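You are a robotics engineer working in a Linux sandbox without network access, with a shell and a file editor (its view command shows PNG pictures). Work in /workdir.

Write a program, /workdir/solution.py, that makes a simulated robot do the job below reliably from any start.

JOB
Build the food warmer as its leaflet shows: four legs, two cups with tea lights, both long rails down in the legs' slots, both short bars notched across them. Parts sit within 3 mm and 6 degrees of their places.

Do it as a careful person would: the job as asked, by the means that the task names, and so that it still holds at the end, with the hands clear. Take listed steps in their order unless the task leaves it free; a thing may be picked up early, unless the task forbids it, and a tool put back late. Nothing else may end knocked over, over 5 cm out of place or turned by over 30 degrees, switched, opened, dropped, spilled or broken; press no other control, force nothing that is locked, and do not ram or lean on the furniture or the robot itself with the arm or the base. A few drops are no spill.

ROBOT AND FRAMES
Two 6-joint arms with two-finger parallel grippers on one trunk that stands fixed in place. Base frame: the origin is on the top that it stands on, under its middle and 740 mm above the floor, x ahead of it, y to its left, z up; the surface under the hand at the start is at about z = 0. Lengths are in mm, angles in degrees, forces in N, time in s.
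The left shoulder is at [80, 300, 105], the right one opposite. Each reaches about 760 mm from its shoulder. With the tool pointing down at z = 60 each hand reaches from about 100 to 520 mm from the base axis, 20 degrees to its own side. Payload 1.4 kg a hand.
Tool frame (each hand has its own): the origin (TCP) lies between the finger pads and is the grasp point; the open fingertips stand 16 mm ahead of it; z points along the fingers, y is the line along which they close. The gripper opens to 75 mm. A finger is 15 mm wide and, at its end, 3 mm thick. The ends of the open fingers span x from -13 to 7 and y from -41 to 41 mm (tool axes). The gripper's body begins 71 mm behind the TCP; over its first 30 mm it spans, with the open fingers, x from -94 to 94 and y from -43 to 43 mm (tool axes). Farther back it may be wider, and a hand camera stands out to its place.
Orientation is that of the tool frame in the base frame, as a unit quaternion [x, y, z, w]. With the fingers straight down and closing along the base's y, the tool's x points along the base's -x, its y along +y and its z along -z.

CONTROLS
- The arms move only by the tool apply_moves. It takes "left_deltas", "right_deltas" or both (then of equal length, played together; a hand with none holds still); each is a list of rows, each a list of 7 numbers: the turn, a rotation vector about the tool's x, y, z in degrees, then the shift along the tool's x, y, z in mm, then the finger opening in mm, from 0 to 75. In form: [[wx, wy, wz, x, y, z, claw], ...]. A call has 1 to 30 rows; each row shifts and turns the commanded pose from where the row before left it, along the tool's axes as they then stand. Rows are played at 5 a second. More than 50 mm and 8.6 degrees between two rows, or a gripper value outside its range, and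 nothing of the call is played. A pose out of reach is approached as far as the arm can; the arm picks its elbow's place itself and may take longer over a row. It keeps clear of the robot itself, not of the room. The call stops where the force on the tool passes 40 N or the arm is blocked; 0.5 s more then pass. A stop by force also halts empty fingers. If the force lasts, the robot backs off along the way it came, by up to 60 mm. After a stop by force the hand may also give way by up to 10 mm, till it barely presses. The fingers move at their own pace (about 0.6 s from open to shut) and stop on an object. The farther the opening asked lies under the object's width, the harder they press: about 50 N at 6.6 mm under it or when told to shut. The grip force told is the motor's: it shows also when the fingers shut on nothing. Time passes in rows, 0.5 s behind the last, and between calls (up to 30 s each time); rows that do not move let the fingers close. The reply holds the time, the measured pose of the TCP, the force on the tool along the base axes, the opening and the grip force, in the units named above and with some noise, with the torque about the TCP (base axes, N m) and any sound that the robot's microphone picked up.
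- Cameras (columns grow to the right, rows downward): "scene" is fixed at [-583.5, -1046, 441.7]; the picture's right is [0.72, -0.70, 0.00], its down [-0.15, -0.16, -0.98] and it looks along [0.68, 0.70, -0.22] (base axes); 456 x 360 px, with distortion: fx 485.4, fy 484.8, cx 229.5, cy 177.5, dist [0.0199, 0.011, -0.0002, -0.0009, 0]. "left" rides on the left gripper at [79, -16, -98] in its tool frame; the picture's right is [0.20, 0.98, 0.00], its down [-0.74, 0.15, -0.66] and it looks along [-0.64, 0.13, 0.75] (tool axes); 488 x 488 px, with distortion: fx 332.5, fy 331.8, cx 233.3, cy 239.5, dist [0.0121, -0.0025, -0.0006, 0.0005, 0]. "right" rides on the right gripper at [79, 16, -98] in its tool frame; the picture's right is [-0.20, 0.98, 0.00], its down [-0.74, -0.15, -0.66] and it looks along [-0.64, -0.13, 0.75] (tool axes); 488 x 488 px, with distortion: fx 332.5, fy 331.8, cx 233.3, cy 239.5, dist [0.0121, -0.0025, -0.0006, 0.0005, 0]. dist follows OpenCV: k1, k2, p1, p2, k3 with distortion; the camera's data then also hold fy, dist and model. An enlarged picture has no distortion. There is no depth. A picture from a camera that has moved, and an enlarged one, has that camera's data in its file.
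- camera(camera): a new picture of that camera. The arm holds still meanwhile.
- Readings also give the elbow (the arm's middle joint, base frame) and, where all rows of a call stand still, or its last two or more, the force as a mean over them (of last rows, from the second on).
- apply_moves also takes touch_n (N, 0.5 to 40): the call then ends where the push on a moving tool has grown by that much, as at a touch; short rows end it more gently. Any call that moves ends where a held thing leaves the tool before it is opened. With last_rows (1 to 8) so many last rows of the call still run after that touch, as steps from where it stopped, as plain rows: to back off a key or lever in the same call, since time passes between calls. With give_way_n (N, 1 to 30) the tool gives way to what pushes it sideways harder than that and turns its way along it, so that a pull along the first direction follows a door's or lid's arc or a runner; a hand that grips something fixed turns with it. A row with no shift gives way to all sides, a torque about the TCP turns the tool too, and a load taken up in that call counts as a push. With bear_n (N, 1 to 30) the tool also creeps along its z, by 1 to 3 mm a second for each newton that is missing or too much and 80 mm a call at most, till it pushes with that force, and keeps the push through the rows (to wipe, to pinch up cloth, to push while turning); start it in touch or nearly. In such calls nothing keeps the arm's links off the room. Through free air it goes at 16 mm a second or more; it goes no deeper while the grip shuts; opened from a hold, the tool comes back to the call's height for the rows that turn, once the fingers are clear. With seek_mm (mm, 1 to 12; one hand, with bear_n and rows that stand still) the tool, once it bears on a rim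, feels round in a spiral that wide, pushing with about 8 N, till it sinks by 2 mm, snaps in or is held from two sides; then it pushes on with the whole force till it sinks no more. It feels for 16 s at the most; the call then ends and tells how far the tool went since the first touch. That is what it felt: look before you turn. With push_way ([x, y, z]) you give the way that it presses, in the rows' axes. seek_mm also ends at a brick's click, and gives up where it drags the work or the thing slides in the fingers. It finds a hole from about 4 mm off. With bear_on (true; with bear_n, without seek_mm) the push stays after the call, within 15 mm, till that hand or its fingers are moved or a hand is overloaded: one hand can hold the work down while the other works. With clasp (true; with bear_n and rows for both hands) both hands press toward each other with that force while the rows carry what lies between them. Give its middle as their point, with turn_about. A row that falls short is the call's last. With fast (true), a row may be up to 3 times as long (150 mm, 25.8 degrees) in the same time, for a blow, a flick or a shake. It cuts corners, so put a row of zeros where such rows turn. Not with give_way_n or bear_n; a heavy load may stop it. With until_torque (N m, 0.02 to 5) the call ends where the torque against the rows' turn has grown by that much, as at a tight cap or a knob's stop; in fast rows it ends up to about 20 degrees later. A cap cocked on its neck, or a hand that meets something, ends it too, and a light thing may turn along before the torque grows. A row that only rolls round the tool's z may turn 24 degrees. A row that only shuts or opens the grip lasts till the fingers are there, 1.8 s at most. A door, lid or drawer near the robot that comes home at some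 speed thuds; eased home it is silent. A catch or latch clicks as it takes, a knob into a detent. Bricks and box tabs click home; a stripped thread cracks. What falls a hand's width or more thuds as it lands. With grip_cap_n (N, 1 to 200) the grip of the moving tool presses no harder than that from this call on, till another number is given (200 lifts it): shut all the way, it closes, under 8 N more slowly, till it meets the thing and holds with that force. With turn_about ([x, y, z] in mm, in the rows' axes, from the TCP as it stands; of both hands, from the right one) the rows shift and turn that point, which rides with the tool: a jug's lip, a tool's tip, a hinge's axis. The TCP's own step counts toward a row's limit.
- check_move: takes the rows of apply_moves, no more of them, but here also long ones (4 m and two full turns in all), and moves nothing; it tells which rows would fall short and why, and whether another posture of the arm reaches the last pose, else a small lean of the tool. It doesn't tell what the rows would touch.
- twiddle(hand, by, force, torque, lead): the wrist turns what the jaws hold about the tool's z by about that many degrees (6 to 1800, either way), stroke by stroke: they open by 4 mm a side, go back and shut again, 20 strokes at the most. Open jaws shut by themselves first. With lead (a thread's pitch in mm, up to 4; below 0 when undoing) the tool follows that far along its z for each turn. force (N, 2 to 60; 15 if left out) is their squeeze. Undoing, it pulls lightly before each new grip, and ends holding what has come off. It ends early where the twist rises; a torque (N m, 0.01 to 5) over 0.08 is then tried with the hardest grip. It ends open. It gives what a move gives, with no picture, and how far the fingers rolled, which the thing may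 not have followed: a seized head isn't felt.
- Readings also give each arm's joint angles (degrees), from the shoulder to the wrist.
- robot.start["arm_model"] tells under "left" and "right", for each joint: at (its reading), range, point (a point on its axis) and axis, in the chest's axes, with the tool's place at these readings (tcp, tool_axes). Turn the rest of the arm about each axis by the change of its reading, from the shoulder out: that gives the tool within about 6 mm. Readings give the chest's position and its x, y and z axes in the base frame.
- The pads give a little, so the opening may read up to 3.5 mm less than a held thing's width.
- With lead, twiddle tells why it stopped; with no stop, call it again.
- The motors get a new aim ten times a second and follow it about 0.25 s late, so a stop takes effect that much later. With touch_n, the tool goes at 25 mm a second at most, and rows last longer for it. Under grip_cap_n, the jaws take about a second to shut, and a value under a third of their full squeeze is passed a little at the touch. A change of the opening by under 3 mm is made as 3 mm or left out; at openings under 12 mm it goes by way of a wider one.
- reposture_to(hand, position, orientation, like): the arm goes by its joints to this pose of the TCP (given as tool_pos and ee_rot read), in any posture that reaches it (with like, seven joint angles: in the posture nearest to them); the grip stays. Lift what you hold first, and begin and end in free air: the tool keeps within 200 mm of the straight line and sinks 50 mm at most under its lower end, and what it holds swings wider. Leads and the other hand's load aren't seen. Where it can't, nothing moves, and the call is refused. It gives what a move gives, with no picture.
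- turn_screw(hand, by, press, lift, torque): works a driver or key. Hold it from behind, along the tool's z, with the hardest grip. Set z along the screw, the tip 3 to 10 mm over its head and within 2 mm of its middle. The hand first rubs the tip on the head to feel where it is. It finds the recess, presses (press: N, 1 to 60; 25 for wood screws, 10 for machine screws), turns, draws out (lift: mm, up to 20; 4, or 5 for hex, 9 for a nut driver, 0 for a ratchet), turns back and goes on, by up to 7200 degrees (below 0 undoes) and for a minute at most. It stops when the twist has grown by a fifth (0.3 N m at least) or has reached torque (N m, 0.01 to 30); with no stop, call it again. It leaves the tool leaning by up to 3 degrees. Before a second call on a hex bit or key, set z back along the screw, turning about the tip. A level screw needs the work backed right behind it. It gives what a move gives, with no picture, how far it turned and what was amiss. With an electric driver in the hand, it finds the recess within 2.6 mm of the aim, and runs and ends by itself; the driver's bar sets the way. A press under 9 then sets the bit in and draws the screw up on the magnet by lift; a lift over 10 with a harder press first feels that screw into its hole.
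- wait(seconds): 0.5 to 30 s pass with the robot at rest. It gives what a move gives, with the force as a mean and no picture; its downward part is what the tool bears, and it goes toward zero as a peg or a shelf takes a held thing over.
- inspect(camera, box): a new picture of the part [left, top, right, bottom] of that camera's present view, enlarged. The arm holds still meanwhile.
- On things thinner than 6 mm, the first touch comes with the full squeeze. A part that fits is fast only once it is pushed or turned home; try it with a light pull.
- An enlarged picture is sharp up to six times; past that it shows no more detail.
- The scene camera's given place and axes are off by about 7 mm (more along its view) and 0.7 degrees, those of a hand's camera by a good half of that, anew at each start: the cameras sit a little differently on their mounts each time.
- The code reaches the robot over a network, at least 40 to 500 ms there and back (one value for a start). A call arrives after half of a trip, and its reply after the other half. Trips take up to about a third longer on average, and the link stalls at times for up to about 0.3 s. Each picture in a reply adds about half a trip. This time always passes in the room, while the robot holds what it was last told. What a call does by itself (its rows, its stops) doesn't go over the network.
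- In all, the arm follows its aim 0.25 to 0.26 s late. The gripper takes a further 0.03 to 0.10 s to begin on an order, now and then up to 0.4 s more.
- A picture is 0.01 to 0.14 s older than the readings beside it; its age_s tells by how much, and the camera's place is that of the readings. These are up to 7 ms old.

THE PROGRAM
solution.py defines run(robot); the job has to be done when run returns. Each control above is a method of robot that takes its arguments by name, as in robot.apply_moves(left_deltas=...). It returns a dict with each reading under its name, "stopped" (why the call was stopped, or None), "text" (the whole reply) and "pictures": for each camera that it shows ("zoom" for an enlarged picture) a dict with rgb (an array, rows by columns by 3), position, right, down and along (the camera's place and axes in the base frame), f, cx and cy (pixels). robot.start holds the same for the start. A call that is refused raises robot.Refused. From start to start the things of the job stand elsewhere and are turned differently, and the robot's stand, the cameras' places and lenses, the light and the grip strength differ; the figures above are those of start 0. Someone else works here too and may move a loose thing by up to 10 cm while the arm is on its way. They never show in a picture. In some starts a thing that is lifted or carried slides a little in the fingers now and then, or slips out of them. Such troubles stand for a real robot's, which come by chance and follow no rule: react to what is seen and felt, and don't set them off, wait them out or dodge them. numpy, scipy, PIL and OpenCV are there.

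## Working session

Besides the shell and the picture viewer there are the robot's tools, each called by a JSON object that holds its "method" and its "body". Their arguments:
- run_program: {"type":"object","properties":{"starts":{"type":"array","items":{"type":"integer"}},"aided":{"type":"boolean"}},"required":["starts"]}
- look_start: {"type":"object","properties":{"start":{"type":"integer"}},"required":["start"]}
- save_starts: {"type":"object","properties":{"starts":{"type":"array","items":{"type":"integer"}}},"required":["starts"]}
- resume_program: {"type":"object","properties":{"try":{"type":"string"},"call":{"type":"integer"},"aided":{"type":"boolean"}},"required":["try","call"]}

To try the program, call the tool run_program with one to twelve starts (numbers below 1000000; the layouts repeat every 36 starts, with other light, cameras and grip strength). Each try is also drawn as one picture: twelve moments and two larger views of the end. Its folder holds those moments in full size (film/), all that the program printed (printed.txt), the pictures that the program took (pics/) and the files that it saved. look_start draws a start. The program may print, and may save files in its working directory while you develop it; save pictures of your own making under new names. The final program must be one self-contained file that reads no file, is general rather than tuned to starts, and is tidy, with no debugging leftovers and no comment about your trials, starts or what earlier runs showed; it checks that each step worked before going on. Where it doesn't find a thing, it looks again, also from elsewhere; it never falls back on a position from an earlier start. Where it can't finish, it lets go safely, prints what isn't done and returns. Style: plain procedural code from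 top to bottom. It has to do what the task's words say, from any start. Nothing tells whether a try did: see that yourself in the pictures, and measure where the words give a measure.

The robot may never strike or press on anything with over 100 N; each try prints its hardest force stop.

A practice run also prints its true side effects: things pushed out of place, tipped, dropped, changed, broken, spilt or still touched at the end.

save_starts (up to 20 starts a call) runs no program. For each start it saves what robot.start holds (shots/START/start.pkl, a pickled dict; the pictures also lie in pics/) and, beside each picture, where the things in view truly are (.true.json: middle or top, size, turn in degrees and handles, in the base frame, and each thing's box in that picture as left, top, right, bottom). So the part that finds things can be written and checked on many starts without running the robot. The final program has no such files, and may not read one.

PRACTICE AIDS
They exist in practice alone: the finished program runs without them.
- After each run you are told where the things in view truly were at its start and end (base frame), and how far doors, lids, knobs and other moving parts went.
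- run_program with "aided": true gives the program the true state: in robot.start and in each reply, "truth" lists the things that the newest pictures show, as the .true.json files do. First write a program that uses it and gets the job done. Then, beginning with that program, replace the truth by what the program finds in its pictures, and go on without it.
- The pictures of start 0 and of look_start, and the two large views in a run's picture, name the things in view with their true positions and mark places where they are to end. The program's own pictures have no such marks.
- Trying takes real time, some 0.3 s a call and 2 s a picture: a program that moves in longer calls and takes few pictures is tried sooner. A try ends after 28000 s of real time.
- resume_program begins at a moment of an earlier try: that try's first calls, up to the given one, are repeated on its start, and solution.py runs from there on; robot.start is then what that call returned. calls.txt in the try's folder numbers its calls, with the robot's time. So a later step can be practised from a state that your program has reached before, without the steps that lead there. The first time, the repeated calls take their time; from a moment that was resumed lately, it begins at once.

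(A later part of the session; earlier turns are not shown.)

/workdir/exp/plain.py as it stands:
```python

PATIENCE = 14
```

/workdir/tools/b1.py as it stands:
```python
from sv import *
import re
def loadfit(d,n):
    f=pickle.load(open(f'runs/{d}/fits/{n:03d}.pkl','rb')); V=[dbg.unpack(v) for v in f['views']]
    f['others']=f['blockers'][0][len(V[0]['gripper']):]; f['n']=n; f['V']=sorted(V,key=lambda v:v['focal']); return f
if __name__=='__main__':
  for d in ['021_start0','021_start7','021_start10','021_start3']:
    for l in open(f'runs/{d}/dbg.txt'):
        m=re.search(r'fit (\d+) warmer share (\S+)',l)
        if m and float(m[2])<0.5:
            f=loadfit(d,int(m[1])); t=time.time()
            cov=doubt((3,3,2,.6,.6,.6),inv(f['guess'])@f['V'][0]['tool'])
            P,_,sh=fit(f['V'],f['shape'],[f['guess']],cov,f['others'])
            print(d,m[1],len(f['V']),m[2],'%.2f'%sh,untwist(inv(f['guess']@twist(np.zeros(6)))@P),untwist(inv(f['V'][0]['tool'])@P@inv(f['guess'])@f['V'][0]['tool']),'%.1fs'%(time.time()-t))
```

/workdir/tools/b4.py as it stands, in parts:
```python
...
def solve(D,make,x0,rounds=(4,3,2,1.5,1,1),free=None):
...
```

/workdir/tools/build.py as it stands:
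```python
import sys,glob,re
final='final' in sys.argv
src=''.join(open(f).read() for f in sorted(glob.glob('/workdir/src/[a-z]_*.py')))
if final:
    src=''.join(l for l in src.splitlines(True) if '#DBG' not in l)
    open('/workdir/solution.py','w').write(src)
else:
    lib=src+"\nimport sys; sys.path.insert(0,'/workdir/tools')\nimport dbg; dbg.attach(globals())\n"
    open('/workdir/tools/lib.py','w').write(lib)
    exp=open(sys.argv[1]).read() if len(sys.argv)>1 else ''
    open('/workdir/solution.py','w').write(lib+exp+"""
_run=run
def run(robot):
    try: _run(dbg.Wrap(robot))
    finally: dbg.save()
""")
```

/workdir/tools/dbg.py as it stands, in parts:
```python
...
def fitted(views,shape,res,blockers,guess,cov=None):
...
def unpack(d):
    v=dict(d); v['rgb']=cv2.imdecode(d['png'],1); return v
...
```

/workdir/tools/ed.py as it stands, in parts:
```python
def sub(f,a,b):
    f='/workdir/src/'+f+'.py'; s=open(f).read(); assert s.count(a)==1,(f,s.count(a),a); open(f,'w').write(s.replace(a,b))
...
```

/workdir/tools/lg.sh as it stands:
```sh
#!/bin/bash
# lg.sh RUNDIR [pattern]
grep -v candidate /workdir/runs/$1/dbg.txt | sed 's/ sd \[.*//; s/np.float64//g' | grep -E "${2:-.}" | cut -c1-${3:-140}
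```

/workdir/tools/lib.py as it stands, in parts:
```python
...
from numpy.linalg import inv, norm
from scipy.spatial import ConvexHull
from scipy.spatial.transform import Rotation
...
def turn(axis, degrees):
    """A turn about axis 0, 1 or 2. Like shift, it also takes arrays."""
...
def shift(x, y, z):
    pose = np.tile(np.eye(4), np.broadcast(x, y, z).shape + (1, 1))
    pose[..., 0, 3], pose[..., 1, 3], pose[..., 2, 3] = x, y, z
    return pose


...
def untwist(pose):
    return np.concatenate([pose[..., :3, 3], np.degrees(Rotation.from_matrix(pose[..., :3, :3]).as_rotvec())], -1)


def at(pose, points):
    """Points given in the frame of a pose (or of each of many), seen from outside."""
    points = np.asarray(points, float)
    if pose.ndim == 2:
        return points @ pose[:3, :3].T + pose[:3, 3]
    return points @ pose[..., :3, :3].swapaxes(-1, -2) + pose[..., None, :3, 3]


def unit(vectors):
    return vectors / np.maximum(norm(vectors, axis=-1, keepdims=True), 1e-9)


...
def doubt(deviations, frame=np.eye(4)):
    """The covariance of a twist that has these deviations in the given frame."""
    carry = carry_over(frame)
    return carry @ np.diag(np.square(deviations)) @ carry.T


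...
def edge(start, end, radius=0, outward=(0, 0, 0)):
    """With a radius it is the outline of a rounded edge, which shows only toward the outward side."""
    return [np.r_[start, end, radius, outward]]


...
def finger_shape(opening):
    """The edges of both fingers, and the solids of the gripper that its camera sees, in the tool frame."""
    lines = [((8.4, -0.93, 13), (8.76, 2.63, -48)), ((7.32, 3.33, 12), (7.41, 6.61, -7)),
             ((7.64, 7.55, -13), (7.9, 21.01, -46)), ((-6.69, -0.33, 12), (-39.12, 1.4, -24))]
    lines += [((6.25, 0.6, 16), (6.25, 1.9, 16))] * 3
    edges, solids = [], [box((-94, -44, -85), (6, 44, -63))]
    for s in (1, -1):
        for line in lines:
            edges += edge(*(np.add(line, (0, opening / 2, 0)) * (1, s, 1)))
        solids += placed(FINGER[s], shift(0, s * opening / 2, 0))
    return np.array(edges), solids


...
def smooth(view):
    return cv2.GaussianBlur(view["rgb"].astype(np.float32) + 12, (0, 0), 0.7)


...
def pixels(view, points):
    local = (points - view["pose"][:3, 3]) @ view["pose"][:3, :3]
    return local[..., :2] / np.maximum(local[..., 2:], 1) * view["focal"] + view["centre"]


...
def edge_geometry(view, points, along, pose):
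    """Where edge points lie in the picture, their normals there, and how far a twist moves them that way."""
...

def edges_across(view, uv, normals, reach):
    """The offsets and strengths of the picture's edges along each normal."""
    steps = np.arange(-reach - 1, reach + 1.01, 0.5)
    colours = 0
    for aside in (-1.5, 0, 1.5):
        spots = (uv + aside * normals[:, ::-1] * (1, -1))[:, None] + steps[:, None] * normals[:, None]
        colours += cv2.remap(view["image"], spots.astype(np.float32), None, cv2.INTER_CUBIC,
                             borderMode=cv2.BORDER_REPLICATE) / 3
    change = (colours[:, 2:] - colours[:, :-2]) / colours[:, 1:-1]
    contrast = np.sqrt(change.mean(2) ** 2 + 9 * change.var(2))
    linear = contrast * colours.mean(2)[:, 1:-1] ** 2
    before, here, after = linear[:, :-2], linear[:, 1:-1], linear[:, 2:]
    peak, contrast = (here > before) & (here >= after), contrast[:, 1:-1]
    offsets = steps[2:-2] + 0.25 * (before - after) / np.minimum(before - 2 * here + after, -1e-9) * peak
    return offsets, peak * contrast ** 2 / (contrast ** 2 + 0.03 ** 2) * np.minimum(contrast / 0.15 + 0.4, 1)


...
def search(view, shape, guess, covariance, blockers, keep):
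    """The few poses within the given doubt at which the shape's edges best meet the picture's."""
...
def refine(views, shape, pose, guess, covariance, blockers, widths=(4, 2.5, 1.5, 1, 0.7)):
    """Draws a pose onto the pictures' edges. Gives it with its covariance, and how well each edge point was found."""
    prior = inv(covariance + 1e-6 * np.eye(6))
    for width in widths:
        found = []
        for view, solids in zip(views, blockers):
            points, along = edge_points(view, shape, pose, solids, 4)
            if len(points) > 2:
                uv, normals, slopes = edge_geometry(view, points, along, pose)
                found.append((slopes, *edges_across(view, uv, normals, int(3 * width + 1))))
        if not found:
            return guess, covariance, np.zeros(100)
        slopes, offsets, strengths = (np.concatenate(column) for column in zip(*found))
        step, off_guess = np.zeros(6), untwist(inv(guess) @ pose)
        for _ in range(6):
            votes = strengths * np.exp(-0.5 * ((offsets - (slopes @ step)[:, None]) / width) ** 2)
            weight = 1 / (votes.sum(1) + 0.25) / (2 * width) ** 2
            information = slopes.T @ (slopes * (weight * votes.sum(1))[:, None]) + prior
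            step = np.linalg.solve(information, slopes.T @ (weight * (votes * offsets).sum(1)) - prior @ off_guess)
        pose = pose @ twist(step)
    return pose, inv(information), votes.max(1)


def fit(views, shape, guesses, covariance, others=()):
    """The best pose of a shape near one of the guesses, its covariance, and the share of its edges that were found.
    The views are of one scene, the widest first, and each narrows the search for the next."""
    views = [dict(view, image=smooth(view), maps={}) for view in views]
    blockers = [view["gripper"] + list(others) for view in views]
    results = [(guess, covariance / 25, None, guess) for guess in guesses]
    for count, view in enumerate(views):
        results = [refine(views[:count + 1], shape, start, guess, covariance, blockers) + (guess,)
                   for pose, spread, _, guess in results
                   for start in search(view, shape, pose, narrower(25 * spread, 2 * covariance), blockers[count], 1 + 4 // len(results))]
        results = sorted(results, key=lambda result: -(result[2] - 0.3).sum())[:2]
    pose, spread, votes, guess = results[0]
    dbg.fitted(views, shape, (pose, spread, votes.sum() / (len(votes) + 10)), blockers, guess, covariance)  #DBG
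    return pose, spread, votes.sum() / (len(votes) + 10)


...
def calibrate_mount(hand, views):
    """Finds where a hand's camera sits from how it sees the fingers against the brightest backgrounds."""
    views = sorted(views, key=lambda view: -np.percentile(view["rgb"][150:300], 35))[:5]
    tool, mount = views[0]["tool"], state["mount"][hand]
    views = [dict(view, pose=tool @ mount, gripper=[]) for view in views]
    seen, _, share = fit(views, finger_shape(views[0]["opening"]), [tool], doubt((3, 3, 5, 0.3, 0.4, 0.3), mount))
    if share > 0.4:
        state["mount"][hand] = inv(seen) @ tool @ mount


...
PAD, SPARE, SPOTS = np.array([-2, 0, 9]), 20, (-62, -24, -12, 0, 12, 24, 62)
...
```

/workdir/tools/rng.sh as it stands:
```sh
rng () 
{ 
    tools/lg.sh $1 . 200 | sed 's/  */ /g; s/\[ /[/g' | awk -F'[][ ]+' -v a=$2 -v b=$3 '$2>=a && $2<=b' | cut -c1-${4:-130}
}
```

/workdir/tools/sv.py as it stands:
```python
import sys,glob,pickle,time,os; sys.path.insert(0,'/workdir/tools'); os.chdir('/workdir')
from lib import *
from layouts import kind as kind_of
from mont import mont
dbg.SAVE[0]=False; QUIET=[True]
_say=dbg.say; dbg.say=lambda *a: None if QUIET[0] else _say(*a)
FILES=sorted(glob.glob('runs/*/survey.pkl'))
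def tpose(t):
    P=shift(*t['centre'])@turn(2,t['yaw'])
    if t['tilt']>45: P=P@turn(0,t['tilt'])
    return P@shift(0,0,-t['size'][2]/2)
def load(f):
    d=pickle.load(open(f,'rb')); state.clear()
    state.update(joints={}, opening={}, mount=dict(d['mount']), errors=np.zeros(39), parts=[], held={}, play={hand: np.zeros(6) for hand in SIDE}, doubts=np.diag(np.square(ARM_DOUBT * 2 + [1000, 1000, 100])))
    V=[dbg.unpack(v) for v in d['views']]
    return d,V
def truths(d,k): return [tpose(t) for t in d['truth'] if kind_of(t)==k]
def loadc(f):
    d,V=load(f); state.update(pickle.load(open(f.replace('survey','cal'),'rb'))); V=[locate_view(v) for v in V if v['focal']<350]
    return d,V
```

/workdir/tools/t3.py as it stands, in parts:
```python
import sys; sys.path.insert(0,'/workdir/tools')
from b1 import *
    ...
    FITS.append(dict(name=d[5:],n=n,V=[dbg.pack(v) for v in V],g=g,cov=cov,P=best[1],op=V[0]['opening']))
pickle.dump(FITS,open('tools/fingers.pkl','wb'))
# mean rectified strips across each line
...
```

View /workdir/pics/m.png

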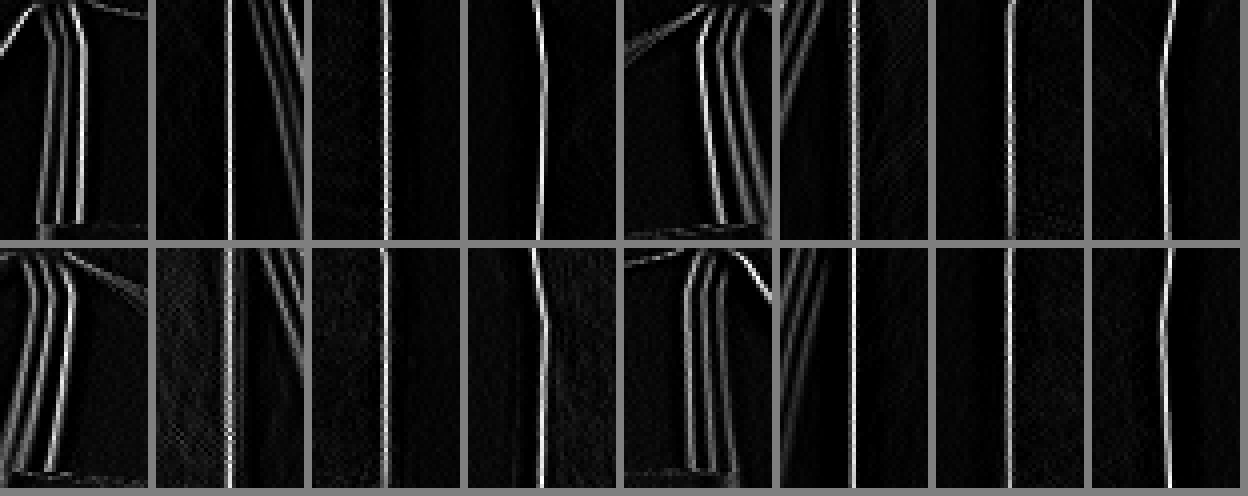

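```bash
cd /workdir; cat > tools/t4.py <<'E'
import sys; sys.path.insert(0,'/workdir/tools')
from b1 import *
import dbg,glob
from scipy.signal import find_peaks
FITS=pickle.load(open('tools/fingers.pkl','rb'))
for F in FITS:
    F['V']=[dbg.unpack(v) for v in F['V']]
    for v in F['V']: v['image']=smooth(v); del v['png']; v['rgb']=np.zeros((488,488,1),np.uint8)
def base_line(z): return np.array([8.4+(13-z)*0.36/73,-0.93+(13-z)*3.56/73,z])
def strip(F,s,A,B,reach,n=12):
    A,B=[(np.add(p,(0,F['op']/2,0))*(1,s,1)) for p in (A,B)]
    pts=np.linspace(A,B,n); out=[]
    for v in F['V']:
        uv,nr,sl=edge_geometry(v,pts,unit(np.tile(B-A,(n,1))),F['P']); o,st=edges_across(v,uv,nr,reach); out.append((o,st,sl*(1,s,1,1,1,1)))
    return out
init={}
for z in (10,3,-8,-52):
    rows=[]
    for n in (1,2):
      for s in (1,-1):
        H=np.zeros(181); SL=[]
        for F in FITS:
            if F['n']!=n: continue
            for o,st,sl in strip(F,s,base_line(z+2),base_line(z-2),9):
                sg=np.sign(sl[0,1]); np.add.at(H,np.rint(o*sg*10).astype(int).clip(-90,90)+90,st); SL.append(sl[:,:2].mean(0)*sg)
        H=cv2.GaussianBlur(H[:,None],(0,0),3)[:,0]; pk=find_peaks(H)[0]; pk=pk[(pk>35)&(pk<175)]; pk=np.sort(pk[np.argsort(-H[pk])[:3]])
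        print(z,n,s,(pk-90)/10,H[pk].round(),np.mean(SL,0)); rows.append((np.mean(SL,0),(pk-90)/10))
    A=np.array([r[0] for r in rows]); b=np.array([r[1] for r in rows])
    sol=np.linalg.lstsq(A,b,rcond=None)[0].T; init[z]=sol+base_line(z)[:2]; print(init[z].round(2).tolist())
E
python tools/t4.py
```

```text
10 1 1 [-0.1  1.9  6. ] [77. 23. 49.] [1.65 1.96]
10 1 -1 [-0.2  1.7  3.9] [39. 37. 36.] [0.95 2.64]
10 2 1 [0.1 3.9 6.1] [32. 33. 24.] [0.98 2.66]
10 2 -1 [-0.2  1.8  6. ] [46. 25. 53.] [1.66 1.99]
[[8.3, -0.76], [8.18, 0.35], [10.86, 0.21]]
3 1 1 [-0.8  3.1  7.6] [86. 42. 67.] [1.72 2.04]
3 1 -1 [0.7 3.1 5.2] [87. 48. 49.] [0.99 2.76]
3 2 1 [0.7 3.1 5.4] [73. 53. 53.] [1.03 2.78]
3 2 -1 [-1.1  1.1  7.7] [59. 41. 68.] [1.73 2.07]
[[6.94, 0.36], [8.25, 0.75], [12.26, 0.08]]
-8 1 1 [-1.2  0.9  2.8] [91. 37. 49.] [1.84 2.18]
-8 1 -1 [0.5 2.9 5.2] [98. 61. 53.] [1.06 2.97]
-8 2 1 [0.5 3.  5.3] [90. 66. 53.] [1.11 2.99]
-8 2 -1 [-1.3  0.8  2.8] [61. 41. 31.] [1.84 2.22]
[[6.95, 0.83], [7.23, 1.55], [7.47, 2.23]]
-52 1 1 [-0.7  1.9  4.3] [88. 61. 48.] [2.53 3.  ]
-52 1 -1 [-2.6  2.8  6.3] [ 5. 80. 49.] [1.53 4.26]
-52 2 1 [-2.1  3.   6.5] [ 6. 73. 47.] [1.6  4.33]
-52 2 -1 [-0.8  1.8  4.4] [49. 40. 37.] [2.55 3.06]
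[[9.36, 1.46], [8.58, 2.96], [8.6, 3.77]]
```

```bash
cd /workdir; cat > tools/t5.py <<'E'
import sys; sys.path.insert(0,'/workdir/tools')
from b1 import *
import dbg,glob
FITS=pickle.load(open('tools/fingers.pkl','rb'))
for F in FITS:
    F['V']=[dbg.unpack(v) for v in F['V']]
    for v in F['V']: v['image']=smooth(v).astype(np.float32); del v['png']; v['rgb']=np.zeros((488,488,1),np.uint8)
L=np.array([((6.95,0.3,4),(6.8,3.5,-50)),((7.23,1.08,4),(6.9,4.3,-50)),((7.55,1.75,4),(7.0,5.1,-50)),
 ((7.32, 3.33, 12), (7.41, 6.61, -7)),((7.64, 7.55, -13), (7.9, 21.01, -46)),((-17.5, 0.25, 0), (-55, 2.3, -42))],float)
TIP=[((6.25, 0.6, 16), (6.25, 1.9, 16))]*3
def shape(L,op):
    e=[]
    for s in (1,-1):
        for line in list(L)+TIP: e+=edge(*(np.add(line,(0,op/2,0))*(1,s,1)))
    return np.array(e),finger_shape(op)[1]
for it,w in enumerate((1.5,1,1,0.7,0.7,0.7,0.7,0.7)):
    H=np.tile(np.eye(4)*3.,(len(L),1,1)); b=np.zeros((len(L),4)); vs=np.zeros((len(L),2))
    for F in FITS:
        for k,(A,B) in enumerate(L):
          for s in (1,-1):
            a_,b_=[(np.add(p,(0,F['op']/2,0))*(1,s,1)) for p in (A,B)]; t=np.linspace(0,1,20); pts=a_+t[:,None]*(b_-a_)
            for v in F['V']:
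                uv,nr,sl=edge_geometry(v,pts,unit(np.tile(b_-a_,(20,1))),F['P']); o,st=edges_across(v,uv,nr,4)
                vo=st*np.exp(-0.5*(o/w)**2)*((uv>4)&(uv<483)).all(1)[:,None]; wt=1/(vo.sum(1)+0.25); sl=sl[:,:2]*(1,s)
                J=np.c_[sl*(1-t[:,None]),sl*t[:,None]]; H[k]+=J.T@(J*(wt*vo.sum(1))[:,None]); b[k]+=J.T@(wt*(vo*o).sum(1)); vs[k]+=vo.max(1).sum(),20
    for k in range(len(L)): L[k,:,:2]+=np.linalg.solve(H[k],b[k]).reshape(2,2)*1.3
    O=[]
    for F in FITS:
        P,c,vo=refine(F['V'],shape(L,F['op']),F['P'],F['g'],F['cov'],[[]]*5,widths=(w,0.7)); F['P']=P; O.append(untwist(inv(F['g'])@P)); F['s']=vo.mean()
    O=np.array(O); print(it,(vs[:,0]/vs[:,1]).round(2),'mean',O.mean(0),'sd',O.std(0),np.mean([F['s'] for F in FITS]),flush=True)
print(L.round(2).tolist()); print(O[0::2].mean(0),O[1::2].mean(0)); print(np.corrcoef(O.T))
pickle.dump([(F['name'],F['n'],F['P']) for F in FITS],open('tools/fingersP.pkl','wb'))
E
python tools/t5.py
```

```text
0 [0.81 0.59 0.52 0.93 0.9  0.9 ] mean [-0.61  0.14  0.41  0.08 -0.11  0.11] sd [3.43 2.47 3.22 0.26 0.25 0.31] 0.7101398174127675
1 [0.76 0.56 0.48 0.9  0.89 0.89] mean [-0.64  0.15  0.45  0.08 -0.12  0.12] sd [3.42 2.48 3.22 0.25 0.25 0.28] 0.7525270414817613
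2 [0.81 0.55 0.49 0.91 0.89 0.9 ] mean [-0.66  0.15  0.47  0.07 -0.1   0.12] sd [3.41 2.48 3.21 0.25 0.25 0.26] 0.7506710560490385
3 [0.78 0.48 0.42 0.88 0.86 0.87] mean [-0.65  0.14  0.48  0.07 -0.08  0.11] sd [3.41 2.48 3.21 0.25 0.25 0.26] 0.7907906999176679
4 [0.79 0.54 0.43 0.88 0.86 0.88] mean [-0.64  0.14  0.49  0.07 -0.07  0.1 ] sd [3.41 2.48 3.21 0.25 0.25 0.26] 0.8182893757915719
5 [0.79 0.55 0.44 0.88 0.86 0.88] mean [-0.64  0.14  0.49  0.07 -0.05  0.1 ] sd [3.41 2.48 3.21 0.25 0.25 0.26] 0.8246788978782673
6 [0.79 0.56 0.47 0.88 0.86 0.88] mean [-0.64  0.14  0.5   0.07 -0.05  0.1 ] sd [3.42 2.48 3.22 0.24 0.25 0.26] 0.8347326018532282
7 [0.79 0.57 0.48 0.88 0.86 0.88] mean [-0.64  0.14  0.5   0.08 -0.05  0.1 ] sd [3.42 2.48 3.22 0.24 0.25 0.26] 0.8453663706110502
[[[7.36, -0.06, 4.0], [7.26, 3.25, -50.0]], [[4.99, 1.71, 4.0], [7.67, 3.97, -50.0]], [[6.77, 1.84, 4.0], [5.91, 5.27, -50.0]], [[7.5, 3.28, 12.0], [7.43, 6.66, -7.0]], [[7.69, 7.57, -13.0], [7.81, 21.17, -46.0]], [[-17.15, 0.04, 0.0], [-54.72, 2.49, -42.0]]]
[-0.74 -0.3   0.77  0.13 -0.03  0.17] [-0.54  0.57  0.23  0.02 -0.08  0.04]
[[ 1.    0.1  -0.48 -0.17  0.24  0.2 ]
 [ 0.1   1.   -0.14 -0.28 -0.29 -0.11]
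 [-0.48 -0.14  1.    0.37  0.15 -0.02]
 [-0.17 -0.28  0.37  1.    0.33  0.25]
 [ 0.24 -0.29  0.15  0.33  1.    0.12]
 [ 0.2  -0.11 -0.02  0.25  0.12  1.  ]]
```

```bash
cd /workdir; cat > tools/t6.py <<'E'
import sys; sys.path.insert(0,'/workdir/tools')
from b1 import *
import dbg,glob
FITS=pickle.load(open('tools/fingers.pkl','rb')); PS=pickle.load(open('tools/fingersP.pkl','rb'))
L4=[((7.36,-0.06,4),(7.26,3.25,-50)),((7.5,3.28,12),(7.43,6.66,-7)),((7.69,7.57,-13),(7.81,21.17,-46)),((-17.15,0.04,0),(-54.72,2.49,-42))]
L6=L4+[((7.23,1.08,4),(7.3,4.1,-50)),((7.3,1.78,4),(6.5,5.15,-50))]
TIP=[((6.25, 0.6, 16), (6.25, 1.9, 16))]*3
def shape(L,op):
    e=[]
    for s in (1,-1):
        for line in list(L)+TIP: e+=edge(*(np.add(line,(0,op/2,0))*(1,s,1)))
    return np.array(e),finger_shape(op)[1]
E={4:[],6:[]}
for F,(_,_,P0) in zip(FITS,PS):
    V=[dbg.unpack(v) for v in F['V']]; mount=inv(F['g'])@V[0]['pose']
    for L in (L4,L6):
        P,c,s=fit(V,shape(L,F['op']),[F['g']],doubt((3.5,3.5,3.5,.3,.3,.3),mount)); E[len(L)].append(np.r_[untwist(inv(P0)@P),s])
for k,e in E.items():
    e=np.array(e); print(k,'rms',np.sqrt((e**2).mean(0)),'max',np.abs(e).max(0),'min share',e[:,6].min())
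E
python tools/t6.py
```

```text
4 rms [0.01 0.01 0.01 0.01 0.01 0.01 0.86] max [0.01 0.01 0.03 0.03 0.03 0.03 0.92] min share 0.7818274064909051
6 rms [0.04 0.06 0.04 0.03 0.04 0.05 0.74] max [0.07 0.08 0.08 0.05 0.08 0.06 0.84] min share 0.6302721743209533
```

```bash
cd /workdir; cp -r src src_024; cat tools/ed.py; python - <<'E'
import sys; sys.path.insert(0,'tools')
from ed import *
sub('b_models','''[((8.4, -0.93, 13), (8.76, 2.63, -48)), ((7.32, 3.33, 12), (7.41, 6.61, -7)),
             ((7.64, 7.55, -13), (7.9, 21.01, -46)), ((-6.69, -0.33, 12), (-39.12, 1.4, -24))]''','''[((7.36, -0.06, 4), (7.26, 3.25, -50)), ((7.5, 3.28, 12), (7.43, 6.66, -7)),
             ((7.69, 7.57, -13), (7.81, 21.17, -46)), ((-17.15, 0.04, 0), (-54.72, 2.49, -42))]''')
sub('d_arm','doubt((3, 3, 5, 0.3, 0.4, 0.3), mount)','doubt((3.5, 3.5, 3.5, 0.3, 0.3, 0.3), mount)')
E
python tools/build.py exp/plain.py
cat > tools/t7.py <<'E'
import sys; sys.path.insert(0,'/workdir/tools')
from b1 import *
import dbg,glob
FITS=pickle.load(open('tools/fingers.pkl','rb')); PS=pickle.load(open('tools/fingersP.pkl','rb'))
corr={}
for F,(name,n,P0) in zip(FITS,PS):
    old=loadfit(name,n)['res'][0]; corr[name,'left' if n==1 else 'right']=inv(old)@P0
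HELD=[]
for d in sorted(glob.glob('runs/02[24]_start*')):
    name=d[5:]
    if (name,'left') not in corr: continue
    L=[l for l in open(d+'/dbg.txt') if 'candidate' not in l]; last=None
    for i,l in enumerate(L):
        m=re.search(r'gripped (\w+)',l)
        if m: last=m[1]
        m=re.search(r'fit (\d+) (leg|rail|bar|cup|light) share',l)
        if m and last==m[2] and re.search(r'fit \d+ warmer',L[i+1]) and 'hover' in L[i+2]:
            HELD.append((name,int(m[1]),m[2])); last=None
pickle.dump((HELD,corr),open('tools/held.pkl','wb')); print(len(HELD))
for kind in ('leg','rail','bar'):
  for name,n,k in HELD:
    if k!=kind: continue
    f=loadfit(name,n); v=f['V'][0]; pads=v['tool']@shift(*PAD); C=corr[name,v['hand']]
    g=v['tool']@C@inv(v['tool'])@f['guess']; p2=v['tool']@C@shift(*PAD)
    P,c,s=fit(f['V'],f['shape'],[g],f['cov'],f['others'])
    a=untwist(inv(pads)@f['res'][0]@inv(f['guess'])@pads); b=untwist(inv(p2)@P@inv(g)@p2)
    if np.abs(a[[1,3,5]]).max()>0.8 or np.abs(b[[1,3,5]]).max()>0.8: print(name,n,k,a[[1,3,5]],'%.2f'%f['res'][2],b[[1,3,5]],'%.2f'%s, 'eye',at(inv(P),v['pose'][:3,3]).round())
E
python tools/t7.py
```

```text
def sub(f,a,b):
    f='/workdir/src/'+f+'.py'; s=open(f).read(); assert s.count(a)==1,(f,s.count(a),a); open(f,'w').write(s.replace(a,b))
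def func(f,name,new):
    import re
    f='/workdir/src/'+f+'.py'; s=open(f).read()
    m=re.search(r'^def %s\(.*?(?=^\S|\Z)'%name,s,re.S|re.M); assert m,(f,name)
    tail='\n\n\n' if m.end()<len(s) else '\n'
    open(f,'w').write(s[:m.start()]+(new.strip('\n')+tail if new.strip() else '')+s[m.end():])
169
024_start1 270 leg [ 1.29 -1.14 -1.35] 0.72 [ 0.69 -1.5  -2.01] 0.61 eye [-126.  -10.   83.]
024_start1 314 leg [ 1.29 -1.24 -1.31] 0.70 [ 0.73 -1.69 -2.26] 0.66 eye [-125.  -10.   82.]
024_start1 349 leg [0.59 0.52 1.36] 0.67 [ 0.06 -0.01  0.24] 0.66 eye [-112.  -15.  115.]
024_start11 266 leg [0.06 0.85 0.11] 0.73 [0.07 0.87 0.15] 0.73 eye [-112.  -20.  143.]
024_start15 264 leg [ 0.01 -0.66 -1.09] 0.75 [ 0.05 -0.59 -0.97] 0.75 eye [   9. -109.  141.]
024_start15 279 leg [ 0.   -0.74 -1.04] 0.73 [ 0.04 -0.66 -0.9 ] 0.73 eye [   9. -107.  143.]
024_start8 279 leg [-0.88  0.51  1.27] 0.67 [-0.9   0.55  1.07] 0.67 eye [ -15. -133.   87.]
024_start9 285 leg [0.27 0.91 1.4 ] 0.70 [-0.12  0.62  0.16] 0.73 eye [ 17. -97. 139.]
024_start9 299 leg [0.73 0.97 1.95] 0.66 [0.14 0.44 0.8 ] 0.67 eye [-100.  -17.  141.]
024_start9 318 leg [0.55 0.56 1.07] 0.71 [ 0.08 -0.01  0.33] 0.69 eye [-100.  -16.  142.]
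024_start1 450 rail [0.83 0.7  1.04] 0.75 [ 0.3   0.1  -0.18] 0.75 eye [-127.  -15.   84.]
024_start5 332 rail [ 0.19  0.84 -0.08] 0.77 [ 0.1   0.79 -0.25] 0.76 eye [-141.   15.   96.]
022_start10 281 bar [-0.81 -0.68 -1.15] 0.76 [-0.26 -0.15  0.14] 0.76 eye [-126.   16.   76.]
```

```bash
cd /workdir; python - <<'E'
import sys; sys.path.insert(0,'tools')
from ed import *
sub('c_fit','''    """Draws a pose onto the pictures' edges. Gives it with its covariance, and how well each edge point was found."""''',
'''    """Draws a pose onto the pictures' edges. Gives its merit, the pose, its covariance and the share of edges found."""''')
sub('c_fit','''found.append((slopes, *edges_across(view, uv, normals, int(3 * width + 1))))''','''found.append((slopes, crowding(uv, points, along), *edges_across(view, uv, normals, int(3 * width + 1))))''')
sub('c_fit','''return guess, covariance, np.zeros(100)''','''return -30, guess, covariance, 0''')
sub('c_fit','''slopes, offsets, strengths = (''','''slopes, crowds, offsets, strengths = (''')
sub('c_fit','''weight = 1 / (votes.sum(1) + 0.25) / (2 * width) ** 2''','''weight = 1 / (votes.sum(1) + 0.25) / (2 * width) ** 2 / crowds''')
sub('c_fit','''    return pose, inv(information), votes.max(1)''','''    merit = ((votes.max(1) - 0.3 - 0.003 * off_guess @ prior @ off_guess) / crowds).sum()
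    return merit, pose, inv(information), votes.max(1).sum() / (len(votes) + 10)''')
sub('c_fit','''def edges_across(''','''def crowding(uv, points, along):
    """How many of a shape's edges coincide in the picture at each edge point."""
    i, j = cKDTree(uv).query_pairs(2.4, output_type="ndarray").T
    other_edge = norm(np.cross(points[i] - points[j], along[i]), axis=1) > 1
    return 1 + np.bincount(np.r_[i[other_edge], j[other_edge]], minlength=len(uv))


def edges_across(''')
sub('c_fit','''    results = [(guess, covariance / 25, None, guess) for guess in guesses]''','''    results = [(0, guess, covariance / 25, 0, guess) for guess in guesses]''')
sub('c_fit','''for pose, spread, _, guess in results''','''for _, pose, spread, _, guess in results''')
sub('c_fit','''key=lambda result: -(result[2] - 0.3).sum())[:2]
    pose, spread, votes, guess = results[0]
    dbg.fitted(views, shape, (pose, spread, votes.sum() / (len(votes) + 10)), blockers, guess, covariance)  #DBG
    return pose, spread, votes.sum() / (len(votes) + 10)''','''key=lambda result: -result[0])[:2]
    dbg.fitted(views, shape, results[0][1:4], blockers, results[0][4], covariance)  #DBG
    return results[0][1:4]''')
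sub('a_geometry','import ConvexHull','import ConvexHull, cKDTree')
E
python tools/build.py exp/plain.py
cat > tools/t8.py <<'E'
import sys; sys.path.insert(0,'/workdir/tools')
from b1 import *
HELD,corr=pickle.load(open('tools/held.pkl','rb')); B={}
t=time.time()
for kind in ('leg','rail','bar','cup','light'):
  for name,n,k in HELD:
    if k!=kind: continue
    f=loadfit(name,n); v=f['V'][0]; pads=v['tool']@shift(*PAD); C=corr[name,v['hand']]
    g=v['tool']@C@inv(v['tool'])@f['guess']; p2=v['tool']@C@shift(*PAD)
    P,c,s=fit(f['V'],f['shape'],[g],doubt((1.5,0.3,1.5,0.4,2,0.4),inv(g)@p2),f['others'])
    a=untwist(inv(pads)@f['res'][0]@inv(f['guess'])@pads); b=untwist(inv(p2)@P@inv(g)@p2); B.setdefault(k,[]).append(np.r_[b,s,f['res'][2]])
    if np.abs(b[[1,3,5]]).max()>0.7: print(name,n,k,a,'%.2f'%f['res'][2],b,'%.2f'%s, 'eye',at(inv(P),v['pose'][:3,3]).round())
  print(kind,len(B[kind]),np.mean(B[kind],0),np.std(B[kind],0),np.min(B[kind],0)[6:],'%.0fs'%(time.time()-t))
E
python tools/t8.py
```

```text
024_start1 270 leg [-0.17  1.29  0.03 -1.14 -0.74 -1.35] 0.72 [ 0.47  0.08 -0.88  0.99 -1.28  0.41] 0.67 eye [-124.  -17.   82.]
024_start11 266 leg [-0.01  0.06 -0.04  0.85 -0.04  0.11] 0.73 [ 0.09  0.06 -0.22  0.84 -0.11  0.08] 0.73 eye [-112.  -20.  143.]
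024_start8 279 leg [-0.13 -0.88  0.06  0.51  0.01  1.27] 0.67 [ 0.01 -0.93 -0.13  0.36  0.09  0.82] 0.66 eye [ -16. -133.   87.]
024_start9 285 leg [-0.02  0.27  0.01  0.91 -0.03  1.4 ] 0.70 [-0.5  -0.02  0.37  0.72 -0.16  0.24] 0.69 eye [ 17. -97. 140.]
leg 57 [ 0.13 -0.06 -0.15  0.24  0.03  0.08  0.73  0.73] [0.35 0.16 0.31 0.3  0.44 0.25 0.05 0.05] [0.65 0.65] 12s
022_start3 266 rail [ 0.05  0.14 -0.06  0.79  0.1   0.01] 0.71 [ 0.22  0.08 -0.2   0.75  0.12 -0.06] 0.71 eye [-143.   18.   96.]
024_start5 332 rail [ 0.07  0.19 -0.04  0.84  0.11 -0.08] 0.77 [ 0.17  0.07 -0.08  0.73  0.01 -0.23] 0.76 eye [-141.   15.   96.]
rail 28 [ 0.32  0.09 -0.25  0.08  0.2   0.01  0.76  0.76] [0.34 0.17 0.45 0.29 0.46 0.16 0.05 0.05] [0.64 0.64] 24s
bar 25 [ 0.11  0.11 -0.28 -0.18 -0.03 -0.02  0.78  0.79] [0.12 0.16 0.38 0.2  0.33 0.1  0.03 0.03] [0.7 0.7] 31s
024_start9 224 cup [-0.03  0.7   0.03 -0.52 -0.02  0.08] 0.90 [-0.15  0.14  0.17 -0.71  0.12  0.15] 0.90 eye [-100.  -15.  100.]
cup 27 [ 0.07  0.06 -0.1   0.02 -0.01 -0.    0.88  0.88] [0.11 0.07 0.12 0.27 0.08 0.1  0.02 0.02] [0.83 0.83] 37s
light 32 [ 0.09  0.09 -0.13 -0.01 -0.02  0.    0.77  0.78] [0.1  0.04 0.1  0.24 0.06 0.07 0.03 0.03] [0.69 0.69] 44s
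```

```bash
cd /workdir; source tools/rng.sh; tools/lg.sh 024_start8 "TROUBLE|PASSED leg|BLOCKED|jobs leg" 130 | head -24; n=$(tools/lg.sh 024_start8 "gripped leg" | head -1 | sed 's/\[ *\([0-9]*\).*/\1/'); rng 024_start8 $((n+10)) $((n+75)) 110 | grep -v "CK\|settle" | head -70
```

```text
[215  555s] jobs leg [('right', 4, (3.0)), ('left', 5, (2.3)), ('left', 6, (2.3)), ('left', 7, (2.4))]
[263  654s] PASSED leg 22 height 3.19 [1.1  5.42 3.18 1.09 0.04 0.35]
[263  654s] TROUBLE a leg does not go in
[300  726s] PASSED leg 22 height 5.20 [0.13 6.64 5.17 1.31 0.28 1.1 ]
[300  726s] TROUBLE a leg does not go in
[324  773s] PASSED leg 22 height 5.81 [-0.34  0.55  5.69  1.52  0.98  0.48]
[330  782s] jobs leg [('left', 5, (2.0)), ('left', 6, (2.0)), ('left', 7, (2.4))]
[373  854s] PASSED leg 22 height 0.08 [ 1.3   0.13  0.04  0.11 -0.35  0.1 ]
[379  863s] jobs leg [('left', 5, (1.8)), ('left', 6, (1.8))]
[413  913s] PASSED leg 22 height 0.88 [0.21 0.23 0.88 0.12 0.01 0.28]
[419  922s] jobs leg [('left', 6, (1.8))]
[451  973s] PASSED leg 22 height -0.25 [-0.03  2.86 -0.25  0.75 -0.04  0.44]
[642 1347s] TROUBLE the left arm did not get through: it fell short
[690 1443s] TROUBLE the left arm did not get through: it fell short
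[706 1492s] TROUBLE the right arm did not get through: stopped in row 10 (right hand): the arm was blocked (forearm on the other a
[712 1526s] TROUBLE the left arm did not get through: it fell short
[713 1527s] TROUBLE the left arm did not get through: it fell short
[714 1528s] TROUBLE the left arm did not get through: it fell short
[715 1528s] TROUBLE the left arm did not get through: it fell short
[242 606s] fit 276 leg share 0.61 off [0.57 1. -0.09 0.4 -0.32 -1.86]
[242 607s] fit 277 leg share 0.69 off [-0.1 0.73 0.2 -2.6 0.74 0.18]
[242 607s] SLID leg 0.69 [-2.99 -0.98 1.83 0.61 2.1 1.64]
[242 608s] fit 278 warmer share 0.76 off [-0.44 -0.37 1.03 0.29 0.34 0.01]
[242 608s] hover [1.41 3.8 -0.55 -1.66 0.48 -0.21]
[250 623s] fit 279 leg share 0.67 off [0.58 0.14 0.03 -0.01 0.38 -1.31]
[250 623s] fit 280 warmer share 0.75 off [-0.56 -0.58 0.58 0.06 0.23 0.13]
[250 623s] hover [1.43 -0.69 0.37 -0.25 0.19 -0.44]
[253 629s] fit 281 leg share 0.68 off [0.66 0.71 -0.06 0.11 0.49 -1.03]
[253 629s] fit 282 warmer share 0.75 off [-0.24 -0.63 0.35 0.07 0.18 0.14]
[253 629s] hover [0.51 0.56 0.39 -0.2 0.46 -0.5 ]
[254 631s] stroke [0.19 0.83 19.98 -0.51 0.45 -0.88]
[255 634s] stroke [0.1 0.72 19.72 -0.54 0.41 -0.86]
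[256 637s] down 0 [0.28 4.52 16.61 0.8 0.41 -0.24]
[257 639s] down 0 [-0.6 4.15 11.77 0.71 0.34 -0.11]
[258 642s] down 0 [-0.58 4.22 7.78 0.74 0.37 -0.12]
[259 645s] down 0 [-0.63 4.64 5.05 0.96 0.48 -0.15]
[260 648s] down 0 [-0.69 4.79 2.52 0.86 0.37 -0.19]
[261 651s] down 1 [-0.55 4.62 2.29 0.83 0.34 -0.19]
[263 653s] fit 283 leg share 0.70 off [1.02 0.62 0. -0.02 0. -0.31]
[263 654s] fit 284 warmer share 0.77 off [-0.73 -1.72 -1.24 -0.24 -0.05 0.3 ]
[263 654s] PASSED leg 22 height 3.19 [1.1 5.42 3.18 1.09 0.04 0.35]
[263 654s] TROUBLE a leg does not go in
[263 654s] travel right gap 30 4 1 0 [37.62 8.28 0.41 50.63 -19.86 32.63]
[267 661s] fit 285 leg share 0.60 off [0.94 -0.01 -0.01 -0. 0.27 -0.51]
[267 663s] fit 286 leg share 0.60 off [0.23 1.39 -0.05 0.28 -0.11 0.7 ]
[267 663s] SLID leg 0.60 [-4.9 -1.34 3.43 -0.24 1.74 -0.05]
[267 663s] fit 287 warmer share 0.42 off [-0.6 -0.33 -0.03 -0.04 0.07 0.02]
[267 664s] fit 288 warmer share 0.40 off [-0.77 -0.37 -0.02 -0.04 0.08 0.03]
[278 684s] fit 289 leg share 0.63 off [0.73 -1.6 0.08 -0.28 0.47 -0.95]
[278 686s] fit 290 leg share 0.62 off [-0.07 -0.2 0.01 -0.01 0.13 -0.27]
[278 686s] SLID leg 0.62 [-3.75 -1.24 2.43 0.25 2.03 1.34]
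[278 686s] fit 291 warmer share 0.77 off [-0.01 -0.07 0.42 0.09 0.06 0.09]
[278 686s] hover [-2.13 -4.41 -0.89 -0.46 0.56 -0.5 ]
[288 703s] fit 292 leg share 0.65 off [0.73 -0.5 -0.01 -0.02 0.26 -1.27]
[288 703s] fit 293 warmer share 0.78 off [0.09 0.11 0.63 0.09 0.13 0.04]
[288 703s] hover [-0.38 -1.72 0.18 -0.05 -0.41 0.58]
[291 709s] fit 294 leg share 0.67 off [0.72 -0.1 0.04 -0.01 0.23 -1.3 ]
[291 709s] fit 295 warmer share 0.76 off [-0.16 -0.1 0.57 0.05 0.13 0.1 ]
[291 709s] hover [1.15 -0.19 0.43 0.12 -0.34 -0.02]
[292 711s] stroke [0.97 0.33 21.73 0.2 -0.62 -0.1 ]
[293 712s] stroke [1.19 0.08 19.94 -0. -0.78 -0.11]
[294 714s] down 0 [1.05 4.32 14.91 0.65 0.05 -0.52]
[295 716s] down 0 [0.16 4.15 11.67 0.72 0.12 -0.43]
[296 718s] down 0 [0.29 4.57 7.42 1. 0.09 -0.04]
[297 721s] down 1 [0.03 4.14 6.02 0.95 0.18 -0.17]
[298 723s] down 2 [1.04 4.98 4.41 1. 0.28 -0.29]
[300 726s] fit 296 leg share 0.69 off [0.07 2.22 -0.09 0.22 -0.06 -0.03]
[300 726s] fit 297 warmer share 0.80 off [0.52 0.18 -1.02 -0.05 -0.11 -0.05]
[300 726s] PASSED leg 22 height 5.20 [0.13 6.64 5.17 1.31 0.28 1.1 ]
[300 726s] TROUBLE a leg does not go in
[300 726s] travel right gap 30 4 1 0 [37.56 8.11 0.53 50.86 -19.82 32.89]
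[304 733s] fit 298 leg share 0.71 off [0.98 -0.85 0.06 -0.03 0.27 -0.72]
[304 733s] fit 299 warmer share 0.40 off [0.15 0.25 0.04 0.03 -0.02 0.01]
[304 734s] fit 300 warmer share 0.44 off [0.18 0.29 0.05 0.03 -0.02 0. ]
```

```bash
cd /workdir; cat > tools/t9.py <<'E'
import sys; sys.path.insert(0,'/workdir/tools')
from b1 import *
HELD,corr=pickle.load(open('tools/held.pkl','rb')); R=[]
for name,n,k in HELD:
    if k!='leg': continue
    f=loadfit(name,n); v=f['V'][-1]; P=f['res'][0]; e=at(inv(P),v['pose'][:3,3])
    a=round(np.degrees(np.arctan2(e[1],e[0]))/90)*90; P=P@turn(2,a); e=at(inv(P),v['pose'][:3,3])
    el=np.degrees(np.arctan2(e[2],e[0]-8.85)); ims=[]
    for z0 in (2,80):
        ray=unit(e-(8.85,0,z0)); up=unit(np.cross(ray,(0,1,0))); up*=np.sign(up[2])
        yy,zz=np.meshgrid(np.arange(-12,12,1/6),np.arange(-6,6,1/6)*(1 if z0==2 else 1.8))
        pts=np.array([8.85,0,z0])+yy[...,None]*np.array([0,1,0])-zz[...,None]*up
        uv=pixels(v,at(P,pts.reshape(-1,3))).reshape(*yy.shape,2).astype(np.float32)
        im=cv2.remap(v['rgb'][:,:,::-1].copy(),uv,None,cv2.INTER_CUBIC); im=np.clip((im/255.)**0.6*270,0,255).astype(np.uint8)
        if z0==2: im[36,:14]=(0,255,0); im[36,-14:]=(0,255,0)
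        ims.append(im)
    im=np.vstack(ims[::-1]); cv2.putText(im,'%d'%el,(2,12),0,0.45,(0,255,255),1); R.append((el,im))
R.sort(key=lambda r:r[0]); ims=[r[1] for r in R[:12]+R[12::3][:12]]
cv2.imwrite('pics/m.png',cv2.resize(np.vstack([np.hstack(ims[i:i+6]) for i in range(0,24,6)]),None,fx=1.6,fy=1.6,interpolation=cv2.INTER_CUBIC))
E
python tools/t9.py
```

```text
(no output)
```

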